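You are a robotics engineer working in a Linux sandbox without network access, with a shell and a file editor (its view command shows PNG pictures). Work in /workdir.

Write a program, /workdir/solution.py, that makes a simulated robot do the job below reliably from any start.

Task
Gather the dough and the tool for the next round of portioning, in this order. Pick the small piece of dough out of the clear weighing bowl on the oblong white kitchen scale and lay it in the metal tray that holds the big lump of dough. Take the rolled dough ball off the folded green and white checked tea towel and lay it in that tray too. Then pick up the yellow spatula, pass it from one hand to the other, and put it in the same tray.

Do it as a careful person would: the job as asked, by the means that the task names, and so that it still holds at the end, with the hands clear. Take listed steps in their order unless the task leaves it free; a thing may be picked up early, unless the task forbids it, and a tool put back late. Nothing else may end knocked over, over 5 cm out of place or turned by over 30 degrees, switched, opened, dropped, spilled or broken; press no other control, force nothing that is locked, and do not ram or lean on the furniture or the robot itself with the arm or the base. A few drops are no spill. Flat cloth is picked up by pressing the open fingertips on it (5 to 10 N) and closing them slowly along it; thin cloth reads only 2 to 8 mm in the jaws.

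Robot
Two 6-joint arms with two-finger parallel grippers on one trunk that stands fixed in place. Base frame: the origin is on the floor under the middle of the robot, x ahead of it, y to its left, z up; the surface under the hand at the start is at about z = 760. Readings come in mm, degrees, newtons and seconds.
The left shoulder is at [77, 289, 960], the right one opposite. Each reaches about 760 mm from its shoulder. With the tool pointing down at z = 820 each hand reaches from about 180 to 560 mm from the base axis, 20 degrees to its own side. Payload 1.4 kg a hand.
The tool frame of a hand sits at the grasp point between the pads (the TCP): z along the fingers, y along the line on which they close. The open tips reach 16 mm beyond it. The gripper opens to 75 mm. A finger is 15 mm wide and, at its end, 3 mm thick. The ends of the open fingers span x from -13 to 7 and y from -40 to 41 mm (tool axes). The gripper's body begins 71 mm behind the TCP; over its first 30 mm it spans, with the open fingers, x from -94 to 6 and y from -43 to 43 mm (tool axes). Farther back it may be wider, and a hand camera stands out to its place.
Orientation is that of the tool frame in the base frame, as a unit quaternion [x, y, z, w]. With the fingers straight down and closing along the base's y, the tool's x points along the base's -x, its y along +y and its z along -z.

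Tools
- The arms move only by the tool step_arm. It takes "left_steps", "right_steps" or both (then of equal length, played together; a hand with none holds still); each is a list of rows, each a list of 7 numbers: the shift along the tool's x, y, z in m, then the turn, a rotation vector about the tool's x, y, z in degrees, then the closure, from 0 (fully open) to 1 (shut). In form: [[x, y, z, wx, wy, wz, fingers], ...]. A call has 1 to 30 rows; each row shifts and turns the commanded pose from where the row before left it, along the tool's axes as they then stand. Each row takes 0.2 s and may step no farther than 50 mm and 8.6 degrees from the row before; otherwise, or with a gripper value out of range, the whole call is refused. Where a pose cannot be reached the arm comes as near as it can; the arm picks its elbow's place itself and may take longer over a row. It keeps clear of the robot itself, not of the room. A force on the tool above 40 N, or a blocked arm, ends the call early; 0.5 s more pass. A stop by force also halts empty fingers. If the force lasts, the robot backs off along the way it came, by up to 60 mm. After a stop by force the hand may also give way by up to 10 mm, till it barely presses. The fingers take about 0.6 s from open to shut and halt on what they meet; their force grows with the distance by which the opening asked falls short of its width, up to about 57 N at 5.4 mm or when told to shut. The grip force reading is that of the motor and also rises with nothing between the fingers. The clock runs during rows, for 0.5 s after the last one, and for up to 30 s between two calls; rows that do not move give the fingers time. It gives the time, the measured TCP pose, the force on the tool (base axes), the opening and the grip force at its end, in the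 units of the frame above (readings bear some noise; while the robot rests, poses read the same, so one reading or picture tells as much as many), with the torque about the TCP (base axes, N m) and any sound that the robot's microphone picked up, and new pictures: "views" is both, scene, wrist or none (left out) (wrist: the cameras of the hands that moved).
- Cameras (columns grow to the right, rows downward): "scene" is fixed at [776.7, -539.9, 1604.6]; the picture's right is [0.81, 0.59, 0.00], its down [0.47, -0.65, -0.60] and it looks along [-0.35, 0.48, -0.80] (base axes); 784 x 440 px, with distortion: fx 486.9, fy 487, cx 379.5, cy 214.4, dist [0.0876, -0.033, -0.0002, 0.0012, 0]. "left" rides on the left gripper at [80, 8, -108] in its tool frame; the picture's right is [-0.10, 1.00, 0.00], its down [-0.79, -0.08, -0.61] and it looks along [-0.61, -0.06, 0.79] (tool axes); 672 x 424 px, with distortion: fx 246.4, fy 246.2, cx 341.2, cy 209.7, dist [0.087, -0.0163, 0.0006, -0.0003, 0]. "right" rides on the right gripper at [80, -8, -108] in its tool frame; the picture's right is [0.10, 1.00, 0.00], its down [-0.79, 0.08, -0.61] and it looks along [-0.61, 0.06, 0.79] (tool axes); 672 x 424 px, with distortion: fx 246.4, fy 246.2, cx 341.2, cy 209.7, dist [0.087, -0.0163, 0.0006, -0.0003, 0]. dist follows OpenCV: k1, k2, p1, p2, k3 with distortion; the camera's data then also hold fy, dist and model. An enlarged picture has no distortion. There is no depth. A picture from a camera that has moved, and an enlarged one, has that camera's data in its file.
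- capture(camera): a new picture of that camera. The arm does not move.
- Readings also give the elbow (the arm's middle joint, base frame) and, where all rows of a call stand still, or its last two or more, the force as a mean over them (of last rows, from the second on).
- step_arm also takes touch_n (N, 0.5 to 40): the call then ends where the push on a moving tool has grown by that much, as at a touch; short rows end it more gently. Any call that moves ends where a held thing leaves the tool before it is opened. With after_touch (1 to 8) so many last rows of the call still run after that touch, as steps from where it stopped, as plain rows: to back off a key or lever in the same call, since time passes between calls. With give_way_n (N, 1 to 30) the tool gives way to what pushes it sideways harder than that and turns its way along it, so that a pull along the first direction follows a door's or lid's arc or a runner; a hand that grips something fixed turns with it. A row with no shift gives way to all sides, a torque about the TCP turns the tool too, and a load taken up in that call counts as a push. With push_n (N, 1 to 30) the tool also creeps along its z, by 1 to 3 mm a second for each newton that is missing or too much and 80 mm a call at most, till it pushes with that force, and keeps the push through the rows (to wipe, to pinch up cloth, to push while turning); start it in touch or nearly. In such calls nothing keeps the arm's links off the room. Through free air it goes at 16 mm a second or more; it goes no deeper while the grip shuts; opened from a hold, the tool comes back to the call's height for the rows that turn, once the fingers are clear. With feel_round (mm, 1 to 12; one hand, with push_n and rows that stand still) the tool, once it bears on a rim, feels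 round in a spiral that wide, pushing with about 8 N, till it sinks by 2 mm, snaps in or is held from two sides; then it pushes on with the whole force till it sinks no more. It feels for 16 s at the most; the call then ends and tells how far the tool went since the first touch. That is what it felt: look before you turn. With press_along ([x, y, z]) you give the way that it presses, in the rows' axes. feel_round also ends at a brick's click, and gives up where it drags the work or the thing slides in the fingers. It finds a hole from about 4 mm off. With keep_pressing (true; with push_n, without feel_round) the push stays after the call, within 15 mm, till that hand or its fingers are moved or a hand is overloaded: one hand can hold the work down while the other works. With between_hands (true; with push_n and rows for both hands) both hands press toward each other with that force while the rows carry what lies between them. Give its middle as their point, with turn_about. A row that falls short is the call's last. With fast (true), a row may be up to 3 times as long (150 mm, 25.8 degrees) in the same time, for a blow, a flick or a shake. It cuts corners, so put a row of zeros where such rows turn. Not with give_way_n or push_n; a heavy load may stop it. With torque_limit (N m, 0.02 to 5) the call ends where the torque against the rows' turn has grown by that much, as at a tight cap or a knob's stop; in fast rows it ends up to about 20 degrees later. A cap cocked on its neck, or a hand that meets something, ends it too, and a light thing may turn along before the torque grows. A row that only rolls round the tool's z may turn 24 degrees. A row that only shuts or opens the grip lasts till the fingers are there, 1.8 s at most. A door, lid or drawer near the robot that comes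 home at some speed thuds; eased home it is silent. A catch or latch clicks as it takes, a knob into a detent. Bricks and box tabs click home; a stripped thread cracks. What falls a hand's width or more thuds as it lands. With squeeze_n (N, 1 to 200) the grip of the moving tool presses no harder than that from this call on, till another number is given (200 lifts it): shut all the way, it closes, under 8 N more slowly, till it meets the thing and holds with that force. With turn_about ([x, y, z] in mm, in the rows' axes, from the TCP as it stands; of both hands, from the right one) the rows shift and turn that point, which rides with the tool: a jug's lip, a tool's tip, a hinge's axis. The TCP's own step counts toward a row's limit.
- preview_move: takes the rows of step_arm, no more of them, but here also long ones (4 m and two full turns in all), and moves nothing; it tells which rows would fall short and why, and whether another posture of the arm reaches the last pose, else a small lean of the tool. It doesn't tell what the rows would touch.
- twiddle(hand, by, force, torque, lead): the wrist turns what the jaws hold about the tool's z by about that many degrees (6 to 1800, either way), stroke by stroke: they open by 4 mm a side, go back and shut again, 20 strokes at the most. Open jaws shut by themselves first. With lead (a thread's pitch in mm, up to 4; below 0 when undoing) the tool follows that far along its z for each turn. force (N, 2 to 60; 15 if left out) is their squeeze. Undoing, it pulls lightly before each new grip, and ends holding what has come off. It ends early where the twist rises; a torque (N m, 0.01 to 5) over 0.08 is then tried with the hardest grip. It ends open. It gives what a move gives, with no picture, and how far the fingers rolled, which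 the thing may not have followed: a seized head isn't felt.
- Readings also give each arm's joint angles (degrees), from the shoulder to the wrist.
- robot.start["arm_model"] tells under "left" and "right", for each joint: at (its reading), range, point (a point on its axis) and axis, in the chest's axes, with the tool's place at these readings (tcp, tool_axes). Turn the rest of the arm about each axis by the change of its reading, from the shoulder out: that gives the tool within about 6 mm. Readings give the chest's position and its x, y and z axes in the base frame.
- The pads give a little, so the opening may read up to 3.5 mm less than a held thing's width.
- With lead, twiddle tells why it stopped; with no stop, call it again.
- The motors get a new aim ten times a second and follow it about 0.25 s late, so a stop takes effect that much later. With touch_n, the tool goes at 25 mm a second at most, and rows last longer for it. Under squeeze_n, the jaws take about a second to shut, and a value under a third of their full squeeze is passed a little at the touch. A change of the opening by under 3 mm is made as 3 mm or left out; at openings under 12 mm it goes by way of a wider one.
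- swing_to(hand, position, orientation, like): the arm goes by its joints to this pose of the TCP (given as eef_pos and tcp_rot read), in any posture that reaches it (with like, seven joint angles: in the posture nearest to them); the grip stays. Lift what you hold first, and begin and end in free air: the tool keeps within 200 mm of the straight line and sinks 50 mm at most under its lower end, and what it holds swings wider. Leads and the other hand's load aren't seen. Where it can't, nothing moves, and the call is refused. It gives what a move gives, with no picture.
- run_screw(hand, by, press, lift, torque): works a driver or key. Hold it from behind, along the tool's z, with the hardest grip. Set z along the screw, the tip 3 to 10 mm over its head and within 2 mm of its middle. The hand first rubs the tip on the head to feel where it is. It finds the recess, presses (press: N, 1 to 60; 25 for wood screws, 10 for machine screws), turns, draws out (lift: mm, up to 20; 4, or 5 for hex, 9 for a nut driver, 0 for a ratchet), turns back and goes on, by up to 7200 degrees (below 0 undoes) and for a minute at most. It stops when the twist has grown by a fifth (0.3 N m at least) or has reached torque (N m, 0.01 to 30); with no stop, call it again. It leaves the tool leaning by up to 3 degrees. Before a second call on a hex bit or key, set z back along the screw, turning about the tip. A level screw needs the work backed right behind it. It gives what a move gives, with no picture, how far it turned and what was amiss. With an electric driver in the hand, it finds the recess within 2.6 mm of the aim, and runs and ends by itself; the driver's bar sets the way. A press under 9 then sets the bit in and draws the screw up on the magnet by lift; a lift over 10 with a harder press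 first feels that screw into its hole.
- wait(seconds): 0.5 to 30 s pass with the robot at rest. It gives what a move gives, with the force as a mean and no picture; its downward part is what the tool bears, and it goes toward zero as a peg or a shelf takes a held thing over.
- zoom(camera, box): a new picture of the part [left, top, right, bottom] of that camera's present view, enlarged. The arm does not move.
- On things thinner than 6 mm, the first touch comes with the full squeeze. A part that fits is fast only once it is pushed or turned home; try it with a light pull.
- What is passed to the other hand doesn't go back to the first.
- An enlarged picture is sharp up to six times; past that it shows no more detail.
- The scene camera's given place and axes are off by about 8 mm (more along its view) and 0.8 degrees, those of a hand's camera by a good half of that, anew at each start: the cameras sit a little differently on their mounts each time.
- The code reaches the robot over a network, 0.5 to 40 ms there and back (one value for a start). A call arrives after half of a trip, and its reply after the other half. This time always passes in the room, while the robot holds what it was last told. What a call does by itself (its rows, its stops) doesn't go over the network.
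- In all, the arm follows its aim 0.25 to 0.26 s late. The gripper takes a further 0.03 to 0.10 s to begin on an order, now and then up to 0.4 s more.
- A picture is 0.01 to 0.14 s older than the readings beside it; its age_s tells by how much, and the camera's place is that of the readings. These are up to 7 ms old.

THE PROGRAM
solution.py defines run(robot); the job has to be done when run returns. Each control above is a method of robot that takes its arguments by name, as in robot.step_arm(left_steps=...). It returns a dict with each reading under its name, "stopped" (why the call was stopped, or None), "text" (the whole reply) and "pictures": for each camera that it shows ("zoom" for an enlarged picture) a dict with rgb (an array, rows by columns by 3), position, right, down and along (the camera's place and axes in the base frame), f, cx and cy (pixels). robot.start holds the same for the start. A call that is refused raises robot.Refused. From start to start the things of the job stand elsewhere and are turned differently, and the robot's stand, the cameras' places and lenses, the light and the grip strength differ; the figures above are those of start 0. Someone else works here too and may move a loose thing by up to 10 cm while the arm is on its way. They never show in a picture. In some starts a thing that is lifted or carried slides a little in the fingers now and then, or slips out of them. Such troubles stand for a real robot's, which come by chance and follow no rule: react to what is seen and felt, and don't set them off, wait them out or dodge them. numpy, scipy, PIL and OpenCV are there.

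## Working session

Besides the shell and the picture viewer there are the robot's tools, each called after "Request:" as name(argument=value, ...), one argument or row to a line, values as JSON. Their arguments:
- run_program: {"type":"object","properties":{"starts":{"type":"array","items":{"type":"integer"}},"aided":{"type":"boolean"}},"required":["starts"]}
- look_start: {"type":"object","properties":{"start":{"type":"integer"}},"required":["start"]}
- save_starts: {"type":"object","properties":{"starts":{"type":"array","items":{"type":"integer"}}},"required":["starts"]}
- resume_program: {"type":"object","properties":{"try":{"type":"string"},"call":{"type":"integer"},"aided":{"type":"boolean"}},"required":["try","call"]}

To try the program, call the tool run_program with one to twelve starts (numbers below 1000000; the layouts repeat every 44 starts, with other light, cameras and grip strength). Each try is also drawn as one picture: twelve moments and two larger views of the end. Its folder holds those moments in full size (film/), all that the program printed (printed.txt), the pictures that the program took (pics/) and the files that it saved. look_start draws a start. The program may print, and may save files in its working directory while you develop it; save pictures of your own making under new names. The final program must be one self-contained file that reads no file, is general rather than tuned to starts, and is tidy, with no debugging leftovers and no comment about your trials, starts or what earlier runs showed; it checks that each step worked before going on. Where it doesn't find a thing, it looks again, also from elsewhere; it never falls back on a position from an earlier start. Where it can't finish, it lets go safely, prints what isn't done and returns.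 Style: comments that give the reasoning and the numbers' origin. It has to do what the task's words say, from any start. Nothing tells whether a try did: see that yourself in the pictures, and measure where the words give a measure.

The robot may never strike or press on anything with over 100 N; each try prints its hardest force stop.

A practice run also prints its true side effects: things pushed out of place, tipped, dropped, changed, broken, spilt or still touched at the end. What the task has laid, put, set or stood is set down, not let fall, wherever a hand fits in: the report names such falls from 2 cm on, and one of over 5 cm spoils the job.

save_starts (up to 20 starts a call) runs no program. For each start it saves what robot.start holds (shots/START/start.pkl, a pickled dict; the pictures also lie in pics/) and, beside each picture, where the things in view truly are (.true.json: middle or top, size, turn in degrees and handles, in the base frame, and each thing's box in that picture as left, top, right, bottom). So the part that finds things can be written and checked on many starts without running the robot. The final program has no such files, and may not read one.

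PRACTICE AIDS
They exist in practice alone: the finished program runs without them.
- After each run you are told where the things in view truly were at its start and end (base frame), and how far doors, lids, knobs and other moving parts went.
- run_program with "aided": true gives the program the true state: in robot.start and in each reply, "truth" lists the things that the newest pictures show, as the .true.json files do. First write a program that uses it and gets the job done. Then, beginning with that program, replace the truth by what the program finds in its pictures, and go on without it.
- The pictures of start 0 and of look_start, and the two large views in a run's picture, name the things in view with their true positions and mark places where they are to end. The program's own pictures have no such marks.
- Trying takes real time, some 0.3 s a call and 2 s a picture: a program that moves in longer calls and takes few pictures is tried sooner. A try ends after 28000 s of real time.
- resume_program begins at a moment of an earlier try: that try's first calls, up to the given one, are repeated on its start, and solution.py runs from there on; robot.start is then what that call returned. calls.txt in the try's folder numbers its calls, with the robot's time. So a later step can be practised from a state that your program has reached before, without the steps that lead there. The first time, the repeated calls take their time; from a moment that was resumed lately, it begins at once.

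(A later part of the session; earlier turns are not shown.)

```bash
cd /workdir && cat src/g_plan.py; cat dev/build.py; cat dev/t_plan.py; ls dev runs shots | head -120
```

```text
# ---------------------------------------------------------------- planning grips and places
# Costs are in mm of missing room, or what is judged to be as bad as that.

PAD = np.array([-1.0, 0.0, 9.0])       # where dough sits best: its middle 7 mm in from the tips
PAD_CORNER = np.array([4.0, 0.0, 13.5])        # and the farthest out that it still holds


def plan_dough_grip(arm, room, middle, long_axis):
    """The best pose and opening for taking a bit of dough, as (cost, pose, opening).

    Far out the fingers have to tilt to reach, and then the palm comes near the bowl's rim.
    """
    tilt, lean, roll, shallow = combinations(
        np.arange(-36, 67, 3), np.arange(-40, 41, 5), np.arange(-110, 111, 10), [0, 0.35, 0.7, 1])
    rots = pointing(arm.hand, middle, tilt, lean, roll)
    poses = middle - rotated(rots, PAD + np.outer(shallow, PAD_CORNER - PAD)), rots
    closing = rots[:, :, 1]
    # Lengthwise or askew, a piece needs more opening and may twist out. Leave 8 mm a side.
    extra = np.linalg.norm(long_axis) * (closing @ unit(long_axis + 1e-9)) ** 2
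    opening = 43 + extra
    costs = (strain(arm, poses) + 0.02 * (90 - steepness(rots[:, :, 2])) + 0.004 * abs(roll)
             + 0.08 * steepness(closing) + 0.15 * extra + 6 * shallow ** 2)
    costs[steepness(closing) > 30] = np.inf
    best, cost = cheapest(costs, lambda i: room.crowding(picked(poses, i), opening[i]))
    return (cost, None, None) if best is None else (cost, picked(poses, best), opening[best])


def plan_dough_place(arm, room, tray, held_at, keep_free):
    """The best pose for laying down dough, held at a point of the tool, as (cost, pose)."""
    spots = placed(level_pose(tray.lie, TRAY_FLOOR + DOUGH_MIDDLE + 3.5), np.column_stack(
        combinations(*[np.arange(-100.0, 101, 10)] * 2, [0.0])))
    space = room.space(spots)
    if keep_free is not None:
        space = np.minimum(space, np.linalg.norm(spots[:, None] - keep_free, axis=2).min(1))
    which, tilt, roll = combinations(np.flatnonzero(space > 16), np.arange(0, 61, 5),
                                     np.arange(-60, 61, 30))
    if not len(which):
        return np.inf, None
    rots = pointing(arm.hand, spots[which], tilt, 0.0, roll)
    poses = spots[which] - rots @ held_at, rots
    costs = (strain(arm, poses) + 0.03 * tilt + 0.1 * steepness(rots[:, :, 1])
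             + 0.2 * (40 - space[which]).clip(0) + 0.003 * np.linalg.norm(
                 poses[0] - arm.pose[0], axis=1))
    best, cost = cheapest(costs, lambda i: room.crowding(picked(poses, i), 43.0))
    return cost, None if best is None else picked(poses, best)


# The handle is free from -16 to 64. One hand takes it by the blade, which is about the centre
# of mass, the other by the ring. Both close on its sides, one from each face of the spatula.
BY_BLADE, BY_RING = 0.0, 48.0
HANDLE_OPENING = 36.0
TIP_MIDDLE = np.array([1.0, 0.0, TIP])
OVER = turn(X, 180.0)


def handle_grips(along, yaw, tilt, lean, depth):
    """Tool poses in the spatula's frame: from above, with the tips depth past the handle's middle."""
    rots = turn(X, lean) @ turn(Z, yaw) @ turn(Y, tilt) @ DOWN
    # A tip is 10 mm wide; tilted or leant, its lowest corner is what counts.
    rise = 5 * abs(sin(tilt)) + 9 * abs(sin(lean)) - depth
    return np.column_stack([along + 0 * rise, 0 * rise, rise]) - rots @ TIP_MIDDLE, rots


def plan_spatula_grip(arm, room, lying, along):
    """The best grip for taking the spatula up, as (cost, tool pose in the spatula's frame)."""
    yaw, tilt, lean = combinations([0, 180], np.arange(-40, 51, 5), np.arange(-15, 16, 5))
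    grips = handle_grips(along, yaw, tilt, lean, 3.5)
    poses = chained(lying, grips)
    costs = strain(arm, poses) + 0.05 * abs(tilt) + 0.4 * abs(lean)
    # The tips are meant to touch, so judge the room from a little higher.
    best, cost = cheapest(costs, lambda i: room.crowding(
        (poses[0][i] + 2 * Z, poses[1][i]), HANDLE_OPENING))
    return cost, None if best is None else picked(grips, best)


def plan_spatula_place(arm, room, tray, grips, grip_costs):
    """The best of some grips, and a place in the tray: (cost, grip, the spatula's pose)."""
    x, y, yaw = combinations(*[np.arange(-104.0, 105, 13)] * 2, np.arange(0, 360, 15))
    places = chained(level_pose(tray.lie, TRAY_FLOOR + 3.5),
                     (np.column_stack([x, y, 0 * x]), turn(Z, yaw)))
    outline = placed(places, SPATULA[SPATULA[:, 2] < -3])
    space = np.where(tray.holds(outline.reshape(-1, 3)).reshape(outline.shape[:2]),
                     room.space(outline), 0).min(1)
    which, grip = combinations(np.flatnonzero(space > 3), np.arange(len(grip_costs)))
    if not len(which):
        return np.inf, None, None
    # Held from below, it is laid face down. The tips stand out, and set the height.
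    rots = np.where(grips[1][grip, 2:, 2:] > 0, places[1][which] @ OVER, places[1][which])
    lying = places[0][which], rots
    tips = placed(chained(lying, picked(grips, grip)), np.array([[-4, 0, TIP], [6.5, 0, TIP]]))
    lying = lying[0] + np.outer((TRAY_FLOOR + 1 - tips[..., 2].min(1)).clip(0), Z), rots
    poses = chained(lying, picked(grips, grip))
    costs = strain(arm, poses) + grip_costs[grip] + 0.3 * (20 - space[which]).clip(0)
    best, cost = cheapest(costs, lambda i: room.crowding(picked(poses, i), 26.0))
    return (cost, None, None) if best is None else (cost, picked(grips, grip[best]),
                                                    picked(lying, best))


def taking_grips(along):
    """Grips from the spatula's underside, the tips 4 mm past the handle, and their costs."""
    yaw, tilt = combinations([0, 180], np.arange(-20, 41, 10))
    grips = chained((np.zeros(3), OVER), handle_grips(along, yaw, tilt, 0 * tilt, 7.5))
    # The camera sees 90 mm of the spatula on its own side of the fingers, 170 mm on the other.
    unseen = (along == BY_RING) & (grips[1][:, 0, 0] < 0)
    return grips, 0.04 * abs(tilt) + 1.0 * unseen


def plan_meeting(giver, taker, room, giving, taking):
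    """Where the hands meet, face to face in front of the robot: (cost, the spatula's pose)."""
    x, y, z, swing, dip, spin = combinations(
        [300, 350, 400], [-60, 0, 60], TABLE + np.array([110, 140, 170]), [-20, 0, 20],
        [-20, 0, 20], np.arange(0, 360, 30))
    rots = turn(Z, swing) @ turn(X, dip - 90 * SIDE[giver.hand]) @ turn(Z, spin)
    meetings = np.column_stack([x, y, z]), rots
    gives, takes = chained(meetings, giving), chained(meetings, taking)
    waits, leaves = chained(takes, BACK), chained(gives, BACK)
    costs = (strain(giver, gives) + strain(giver, leaves) + strain(taker, takes)
             + strain(taker, waits) + 0.02 * (z - TABLE) + 0.01 * (abs(swing) + abs(dip))
             + 0.005 * abs(y))

    def crowding(i):                   # with 25 mm to spare below, since the hands swing in
        spatula = room.gap(placed(picked(meetings, i), SPATULA) - 25 * Z).min(1)
        return (10 - spatula).clip(0) + sum(
            room.crowding((poses[0][i] - 25 * Z, poses[1][i]), OPEN)
            for poses in (gives, takes, waits, leaves))

    best, cost = cheapest(costs, crowding)
    return cost, None if best is None else picked(meetings, best)


BACK = (-60.0 * Z, np.eye(3))          # a step back along the fingers

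import glob,sys
txt=''.join(open(f).read() for f in sorted(glob.glob('/workdir/src/*.py')))
open('/workdir/dev/core.py','w').write(txt)
if len(sys.argv)>1:
    open('/workdir/solution.py','w').write(txt+(open('/workdir/dev/wrap.py').read() if sys.argv[1]=='dev' else ''))
import sys; sys.path.insert(0,'/workdir/dev')
from core import *
import pickle,types,time
from truecam import things,truecam,world
np.set_printoptions(precision=0,suppress=True,linewidth=190)
def setup(i):
    s=pickle.load(open(f'/workdir/shots/{i}/start.pkl','rb')); T=things(i); R,t0,a=world(i); cal=Calibration(s); rob=types.SimpleNamespace(start=s)
    for h in SIDE: cal.state[cal.PARTS[h]][GIVE]=-USUAL_GIVE
    arms={h:Arm(rob,cal,h) for h in SIDE}; p=truecam(i); v=View('scene',None,p,white_of(p['rgb']))
    room=Room(); w=lambda x,y,yaw: np.r_[(R@[x,y,0]+t0)[:2],yaw+a]
    room.trays=[Tray(w(608,-81,4),[v]),Tray(w(566,226,3),[v])]; room.bowl=w(622,-379,36)
    room.checks=np.array([R@[355+x,-205+y,0]+t0 for x in range(-55,56,22) for y in range(-55,56,22)]); room.redraw()
    return s,T,R,t0,a,arms,room
def describe(h,pose):
    q=inverse_kinematics(h,pose); return np.r_[90-steepness(pose[1][:,2]),steepness(pose[1][:,1]),q[4:]]
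if __name__=='__main__':
  for i in (list(map(int,sys.argv[1:])) or range(40)):
    s,T,R,t0,a,arms,room=setup(i); t=time.time(); o=[]
    for n,ax in (('dough piece',R@[cos(36),sin(36),0]*12),('dough ball',np.zeros(3))):
        c=np.array(T[n]['centre']); P=[(*plan_dough_grip(arms[h],room,c,ax),h) for h in SIDE]; cost,pose,op,h=min(P,key=lambda p:p[0])
        held=(c-pose[0])@pose[1]; pc,pp=plan_dough_place(arms[h],room,room.trays[0],held,None)
        o+=[h[0],round(np.linalg.norm((c-arm_base(h))[:2])),'c%.1f'%cost,'crowd %.1f'%room.crowding(pose,op),describe(h,pose),'z%.0f'%held[2],'place %.1f'%pc,'|']
    print(i,*o,round(time.time()-t,1),flush=True)
dev:
__pycache__
an1.py
an2.py
an3.py
an4.py
an5.py
ba.py
ba_19_left.txt
ba_19_right.txt
ba_24_left.txt
ba_24_right.txt
ba_31_left.txt
ba_31_right.txt
build.py
camerr.py
col.py
core.py
fitmodel.py
fitmodel2.py
k0.py
kin.py
m1.png
m2.png
mont.py
montage.py
mv.py
search.py
t1.py
t_blob.py
t_cal.py
t_hist.py
t_plan.py
t_rim.py
t_spat.py
t_tip.py
t_tip2.py
tab.py
truecam.py

runs:
003_start1
004_start6
005_start1
006_start19
006_start24
006_start31

shots:
0
1
10
11
12
13
14
15
16
17
18
19
2
20
21
22
23
24
25
26
27
28
29
3
30
31
32
33
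34
35
36
37
38
39
4
5
6
7
8
9
```

View /workdir/start0/pics/000_scene.png

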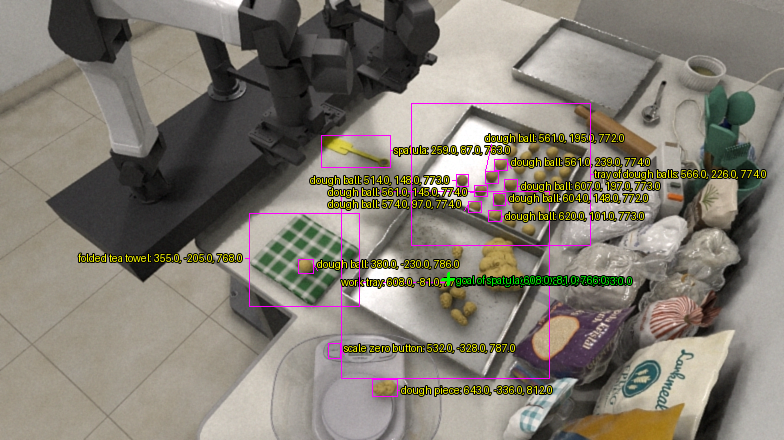

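```bash
cd /workdir && cat dev/t_cal.py; cat dev/t_tip.py | head -40; cat dev/truecam.py; cat solution.py | head -80; cat runs/006_start19/calls.txt | head -30; cat shots/0/pics/000_scene.true.json | head -c 2500
```

```text
import sys; sys.path.insert(0,'/workdir/dev')
from core import *
import core,pickle,re,time,types,collections
np.set_printoptions(precision=1,suppress=True,linewidth=190)
class A:
    opening=75
    def __init__(s,h,cal,r): s.h=h;s.cal=cal;s.joints=joints_read(r,h)
    @property
    def pose(s): return s.cal.true_pose(s.h,s.joints)
for st in (19,31,24):
    s=pickle.load(open(f'/workdir/shots/{st}/start.pkl','rb'))
    cal=Calibration(s); arms={h:A(h,cal,s) for h in SIDE}; E=Eyes(types.SimpleNamespace(start=s),cal,arms)
    E.learn(E.take('scene',s['pictures']['scene']))
    print('start',st,collections.Counter(cal.kinds))
    for h in ('right','left'):
        f=f'runs/006_start{st}/log_{h}.pkl'; L=pickle.load(open(f,'rb')); R,C=pickle.load(open(f+'.ba','rb'))
        cnt=np.array(re.search(r'\[(.*)\]',open(f'dev/ba_{st}_{h}.txt').readline()).group(1).split(),int)
        def err(k):
            c=chained(cal.true_pose(h,joints_read(L[k][1],h)),cal.mounted(h))
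            a=placed(c,np.array([[0,0,135.]]))[0]-(C[k]+R[k][:,2]*135)
            return np.r_[a,Rotation.from_matrix(c[1]@R[k].T).as_rotvec(degrees=True)]
        good=[k for k in range(len(L)) if cnt[k]>=30]
        def summary():
            E=np.array([err(k) for k in good]); return 'mean',E.mean(0),'sd',E.std(0)
        print(h,'prior',*summary()); V=[]
        for k in [-1,1,6,4,9,12,11]:
            t=time.time(); r,p=(s,s) if k<0 else L[k][1:3]
            arms[h].joints=joints_read(r,h); v=E.take(h,p['pictures'][h]); E.learn(v); V.append(v)
            print('  ',k,sum(x.whole for x in v.spots),len(v.paired),len(cal.marks),*summary(),round(cal.doubt(h),1),round(time.time()-t,2))
        E.find_fingertips(V[:4]); print('   tips',*summary(),cal.errors(h)[:6])
        # triangulate with BA poses
        obs=collections.defaultdict(list)
        for k in good:
            arms[h].joints=joints_read(L[k][1],h); v=E.take(h,L[k][2]['pictures'][h]); E.learn(v)
            for m,sp in v.paired.items(): obs[m].append((C[k],R[k]@sp.ray))
        out=collections.defaultdict(list)
        for m,o in obs.items():
            if len(o)<3: continue
            c,d=map(np.array,zip(*o)); Q=np.eye(3)-d[:,:,None]*d[:,None,:]
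            x=np.linalg.solve(Q.sum(0),np.einsum('nij,nj->i',Q,c)); out[cal.kinds[m]+('T' if cal.kinds[m]=='dough' and cal.marks[m][2]>780 else '')].append(np.r_[x[2],cal.marks[m]-x])
        print('TRI',{k:(np.mean(v,0),np.std(v,0)[0].round(1)) for k,v in out.items()},*summary())
import sys; sys.path.insert(0,'/workdir/dev')
from core import *
import pickle,types
np.set_printoptions(precision=1,suppress=True,linewidth=190)
O={}
for i in range(40):
    s=pickle.load(open(f'/workdir/shots/{i}/start.pkl','rb')); cal=Calibration(s); E=Eyes(types.SimpleNamespace(start=s),cal,{})
    for h in SIDE:
        v=View(h,joints_read(s,h),s['pictures'][h],E.white[h]); got={}
        cal.sight_own=lambda h,p,r: got.__setitem__(np.sign(p[1]),246*(bearings(r)-bearings_of(p,cal.mounted(h))))
        E.find_fingertips([v])
        if len(got)==2: O.setdefault(h,[]).append(np.r_[(got[1]+got[-1])/2,got[1]-got[-1]])
for h in O: o=np.array(O[h]); print(np.sort(o[:,2]),np.sort(o[:,0]),np.sort(o[:,1]),sep="\n"); print(h,len(o),np.median(o,0),1.48*np.median(abs(o-np.median(o,0)),0))
import pickle,json,numpy as np,cv2
from scipy.spatial.transform import Rotation as Rot
from scipy.optimize import least_squares
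from camerr import proj
def things(i):
    T={}
    for c in ('scene','left','right'):
        for t in json.load(open(f'/workdir/shots/{i}/pics/000_{c}.true.json'))['things']:
            n=t['name']
            if n=='dough ball' and t['centre'][2]<780: continue
            if n=='dough piece' and t['centre'][2]<790: continue
            if n=='work tray' and 'top' in t: n='floor'
            T.setdefault(n,t)
    return T
def world(i):
    "R,t taking start-0 coordinates to start i"
    T=things(i); a=T['work tray']['yaw']+86
    R=Rot.from_euler('z',a,degrees=True).as_matrix()
    return R,np.array(T['dough piece']['centre'])-R@[643,-336,812],a
def truecam(i,c='scene'):
    s=pickle.load(open(f'/workdir/shots/{i}/start.pkl','rb')); p=s['pictures'][c]
    T=[t for t in json.load(open(f'/workdir/shots/{i}/pics/000_{c}.true.json'))['things'] if 'box' in t and (t['name'].startswith('dough') or 'button' in t['name'])]
    T=[t for t in T if t['box'][0]>0 and t['box'][1]>0 and t['box'][2]<p['rgb'].shape[1]-1 and t['box'][3]<p['rgb'].shape[0]-1]
    P=np.array([t['centre'] for t in T]); U=np.array([[(t['box'][0]+t['box'][2])/2,(t['box'][1]+t['box'][3])/2] for t in T])
    R0=np.array([p['right'],p['down'],p['along']]).T
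    f=lambda v: np.r_[(proj(p,P,Rot.from_rotvec(v[:3],degrees=True).as_matrix()@R0,p['position']+v[3:])-U).ravel(),v[3:]/15]
    v=least_squares(f,np.zeros(6),loss='soft_l1').x
    q=dict(p); R=Rot.from_rotvec(v[:3],degrees=True).as_matrix()@R0
    q.update(position=p['position']+v[3:],right=R[:,0],down=R[:,1],along=R[:,2]); return q
import sys
sys.path.insert(0,'/workdir/dev')
from mv import *
def run(robot):
    s=robot.start; m=M(robot)
    for h,o in (('right','left'),('left','right')):
        LOG=[]; sd=SIDE[h]
        m.joint(o,[330,330*SIDE[o],1000],orient(0,0))
        for p,t,le,ro in [((380,200,960),0,0,0),((380,100,960),0,0,0),((440,100,900),0,0,0),((400,20,900),0,0,0),((400,20,900),0,0,40),((420,100,900),0,0,-40),((420,100,900),0,20,-70),((420,100,900),0,-20,0),
                          ((480,100,930),15,0,0),((500,0,930),25,0,0),((520,0,880),30,15,30),((560,50,900),35,0,0),((520,100,900),25,-15,-30),((480,100,900),10,0,70),((330,100,900),-10,0,0),((300,50,850),0,0,0),((350,150,850),15,0,0)]:
            p=np.array(p,float)*[1,sd,1]; az=np.degrees(np.arctan2(p[1]-300*sd,p[0]-60))
            R=rz(az)@ry(-t)@rx(le)@rz(ro)@DOWN
            q=ik(h,p,R)
            if not ok(q,3) or q[3]<28: print('skip',p,q); continue
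            m.joint(h,p,R); r=m.go(h,p,R,quiet=True)
            LOG.append((h,{k:v for k,v in r.items() if k!='pictures'},robot.capture(camera=h),ik(h,p,R)))
        pickle.dump(LOG,open(f'log_{h}.pkl','wb'))
        m.go(h,m.cmd[h][0]+[0,0,120])
    # touch tests
    h='left'
    m.joint(h,[330,200,830],orient(-20,10)); 
    for tn in (1,3,6):
        m.go(h,[330,200,800],grip=0.5)
        r=m.go(h,[330,200,760],step=5,touch_n=tn); print(r['text'].split('chest position')[0][-300:] if tn==1 else '', r[h+'_eef_pos'])
        r=m.go(h,m.cmd[h][0]); print(r[h+'_eef_pos'])
    m.go(h,[330,200,800])
    for z in range(790,754,-3): r=m.go(h,[330,200,z])
    m.go(h,[330,200,830])
    # fine positioning
    for goal in ([340,190,820],[343,193,815],[339,190,818],[420,150,850]):
        for it in range(5):
            e=np.array(goal)-m.r[h+'_eef_pos']
            r=m.go(h,m.cmd[h][0]+e,quiet=True); print(goal,it,np.array(r[h+'_eef_pos'])-goal)
    # short fall
    r=m.go(h,[750,150,950]); print(r['text'][-400:])
    m.cmd[h]=pose(r,h); r=m.go(h,m.cmd[h][0]+[-100,0,0])
1 1.4 s step_arm
2 2.7 s step_arm
3 4.1 s step_arm
4 5.4 s step_arm
5 6.2 s step_arm
6 6.2 s capture
7 7.6 s step_arm
8 8.3 s step_arm
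9 8.4 s capture
10 9.6 s step_arm
11 10.4 s step_arm
12 10.4 s capture
13 11.6 s step_arm
14 12.3 s step_arm
15 12.4 s capture
16 13.5 s step_arm
17 14.7 s step_arm
18 15.4 s step_arm
19 15.5 s capture
20 17.0 s step_arm
21 18.6 s step_arm
22 20.1 s step_arm
23 20.9 s step_arm
24 20.9 s capture
25 22.7 s step_arm
26 23.4 s step_arm
27 23.4 s capture
28 25.2 s step_arm
29 26.9 s step_arm
30 27.7 s step_arm
{"time_s": 0.0, "things": [{"name": "dough piece", "centre": [643.0, -336.0, 812.0], "corners": [[659.0, -336.0, 813.0], [649.0, -320.0, 809.0], [629.0, -343.0, 809.0], [633.0, -351.0, 814.0]], "top_z": 823.0, "box": [372, 379, 397, 396]}, {"name": "work tray", "top": [608.0, -81.0, 763.0], "size": [263.0, 262.0], "yaw": -86.0}, {"name": "dough ball", "centre": [380.0, -230.0, 786.0], "corners": [[394.0, -229.0, 788.0], [384.0, -217.0, 787.0], [366.0, -231.0, 789.0], [381.0, -242.0, 783.0]], "top_z": 800.0, "box": [298, 259, 313, 273]}, {"name": "spatula", "centre": [259.0, 87.0, 763.0], "size": [184.0, 41.0, 8.0], "yaw": -172.0, "tilt": 0, "foot_top_z": [759.0, 767.0], "box": [321, 135, 390, 167]}, {"name": "work tray", "centre": [608.0, -81.0, 774.0], "size": [292.0, 291.0, 28.0], "yaw": -86.0, "tilt": 0, "foot_top_z": [760.0, 788.0], "box": [341, 191, 549, 378]}, {"name": "folded tea towel", "centre": [355.0, -205.0, 768.0], "size": [158.0, 164.0, 17.0], "yaw": -90.0, "tilt": 0, "foot_top_z": [759.0, 777.0], "box": [249, 213, 359, 306]}, {"name": "dough ball", "centre": [514.0, 148.0, 773.0], "corners": [[524.0, 155.0, 774.0], [511.0, 160.0, 775.0], [503.0, 141.0, 774.0], [517.0, 135.0, 775.0]], "top_z": 786.0, "box": [456, 174, 468, 186]}, {"name": "dough ball", "centre": [561.0, 145.0, 774.0], "corners": [[574.0, 146.0, 775.0], [561.0, 157.0, 774.0], [549.0, 145.0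, 774.0], [562.0, 133.0, 773.0]], "top_z": 786.0, "box": [474, 185, 487, 196]}, {"name": "dough ball", "centre": [574.0, 97.0, 774.0], "corners": [[586.0, 100.0, 774.0], [569.0, 109.0, 774.0], [561.0, 92.0, 775.0], [577.0, 84.0, 775.0]], "top_z": 787.0, "box": [468, 201, 481, 212]}, {"name": "dough ball", "centre": [561.0, 195.0, 772.0], "corners": [[574.0, 191.0, 774.0], [569.0, 206.0, 773.0], [548.0, 199.0, 775.0], [562.0, 182.0, 773.0]], "top_z": 786.0, "box": [485, 171, 498, 183]}, {"name": "dough ball", "centre": [561.0, 239.0, 774.0], "corners": [[574.0, 242.0, 775.0], [563.0, 253.0, 774.0], [547.0, 237.0, 775.0], [558.0, 227.0, 775.0]], "top_z": 786.0, "box": [494, 159, 507, 170]}, {"name": "tray of dough balls", "centre": [566.0, 226.0, 774.0], "size": [299.0, 295.0, 28.0], "yaw": -87.0, "tilt": 0, "foot_top_z": [760.0, 788.0], "box": [411, 103, 590, 245]}, {"name": "dough ball", "centre": [604.0, 148.0, 772.0], "corners": [[617.0, 144.0, 774.0], [612.0, 157.0, 773.0], [593.0, 152.0, 775.0], [605.0, 136.0, 773.0]], "top_z": 786.0, "box": [493, 193, 505, 205]}, {"name": "scale zero but
```

```bash
cd /workdir && cat dev/mont.py; cat dev/montage.py; ls runs/006_start19/pics | head -40; python dev/mont.py dev/m1.png 3 560 $(ls runs/006_start19/pics/*right.png | head -12)
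```

```text
import sys,cv2,numpy as np
# mont.py out cols width files...
out,cols,w=sys.argv[1],int(sys.argv[2]),int(sys.argv[3])
ims=[]
for f in sys.argv[4:]:
    im=cv2.imread(f); h=int(w*0.63)
    s=min(w/im.shape[1],h/im.shape[0])
    im=cv2.resize(im,None,fx=s,fy=s,interpolation=cv2.INTER_AREA if s<1 else cv2.INTER_CUBIC)
    c=np.zeros((h,w,3),np.uint8); c[:im.shape[0],:im.shape[1]]=im[:h,:w]
    p=f.split('/'); cv2.putText(c,(p[-3][:14]+'/' if len(p)>2 else '')+p[-1][:-4],(3,14),0,0.45,(0,0,255),1)
    ims.append(c)
while len(ims)%cols: ims.append(ims[0]*0)
cv2.imwrite(out,np.vstack([np.hstack(ims[i:i+cols]) for i in range(0,len(ims),cols)]))
import pickle,sys,numpy as np,cv2
def load(i): return pickle.load(open(f'/workdir/shots/{i}/start.pkl','rb'))
if __name__=='__main__':
    cam=sys.argv[1]; ids=list(map(int,sys.argv[3:]))
    ims=[]
    for i in ids:
        im=load(i)['pictures'][cam]['rgb'][:,:,::-1].copy()
        cv2.putText(im,str(i),(5,25),0,0.8,(0,0,255),2)
        ims.append(im)
    while len(ims)%2: ims.append(ims[0]*0)
    cv2.imwrite(sys.argv[2],np.vstack([np.hstack(ims[i:i+2]) for i in range(0,len(ims),2)]))
000_left.json
000_left.png
000_right.json
000_right.png
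000_scene.json
000_scene.png
007_right.json
007_right.png
010_right.json
010_right.png
013_right.json
013_right.png
017_right.json
017_right.png
021_right.json
021_right.png
027_right.json
027_right.png
031_right.json
031_right.png
036_right.json
036_right.png
039_right.json
039_right.png
042_right.json
042_right.png
047_right.json
047_right.png
051_right.json
051_right.png
056_right.json
056_right.png
063_right.json
063_right.png
069_right.json
069_right.png
072_right.json
072_right.png
076_right.json
076_right.png
```

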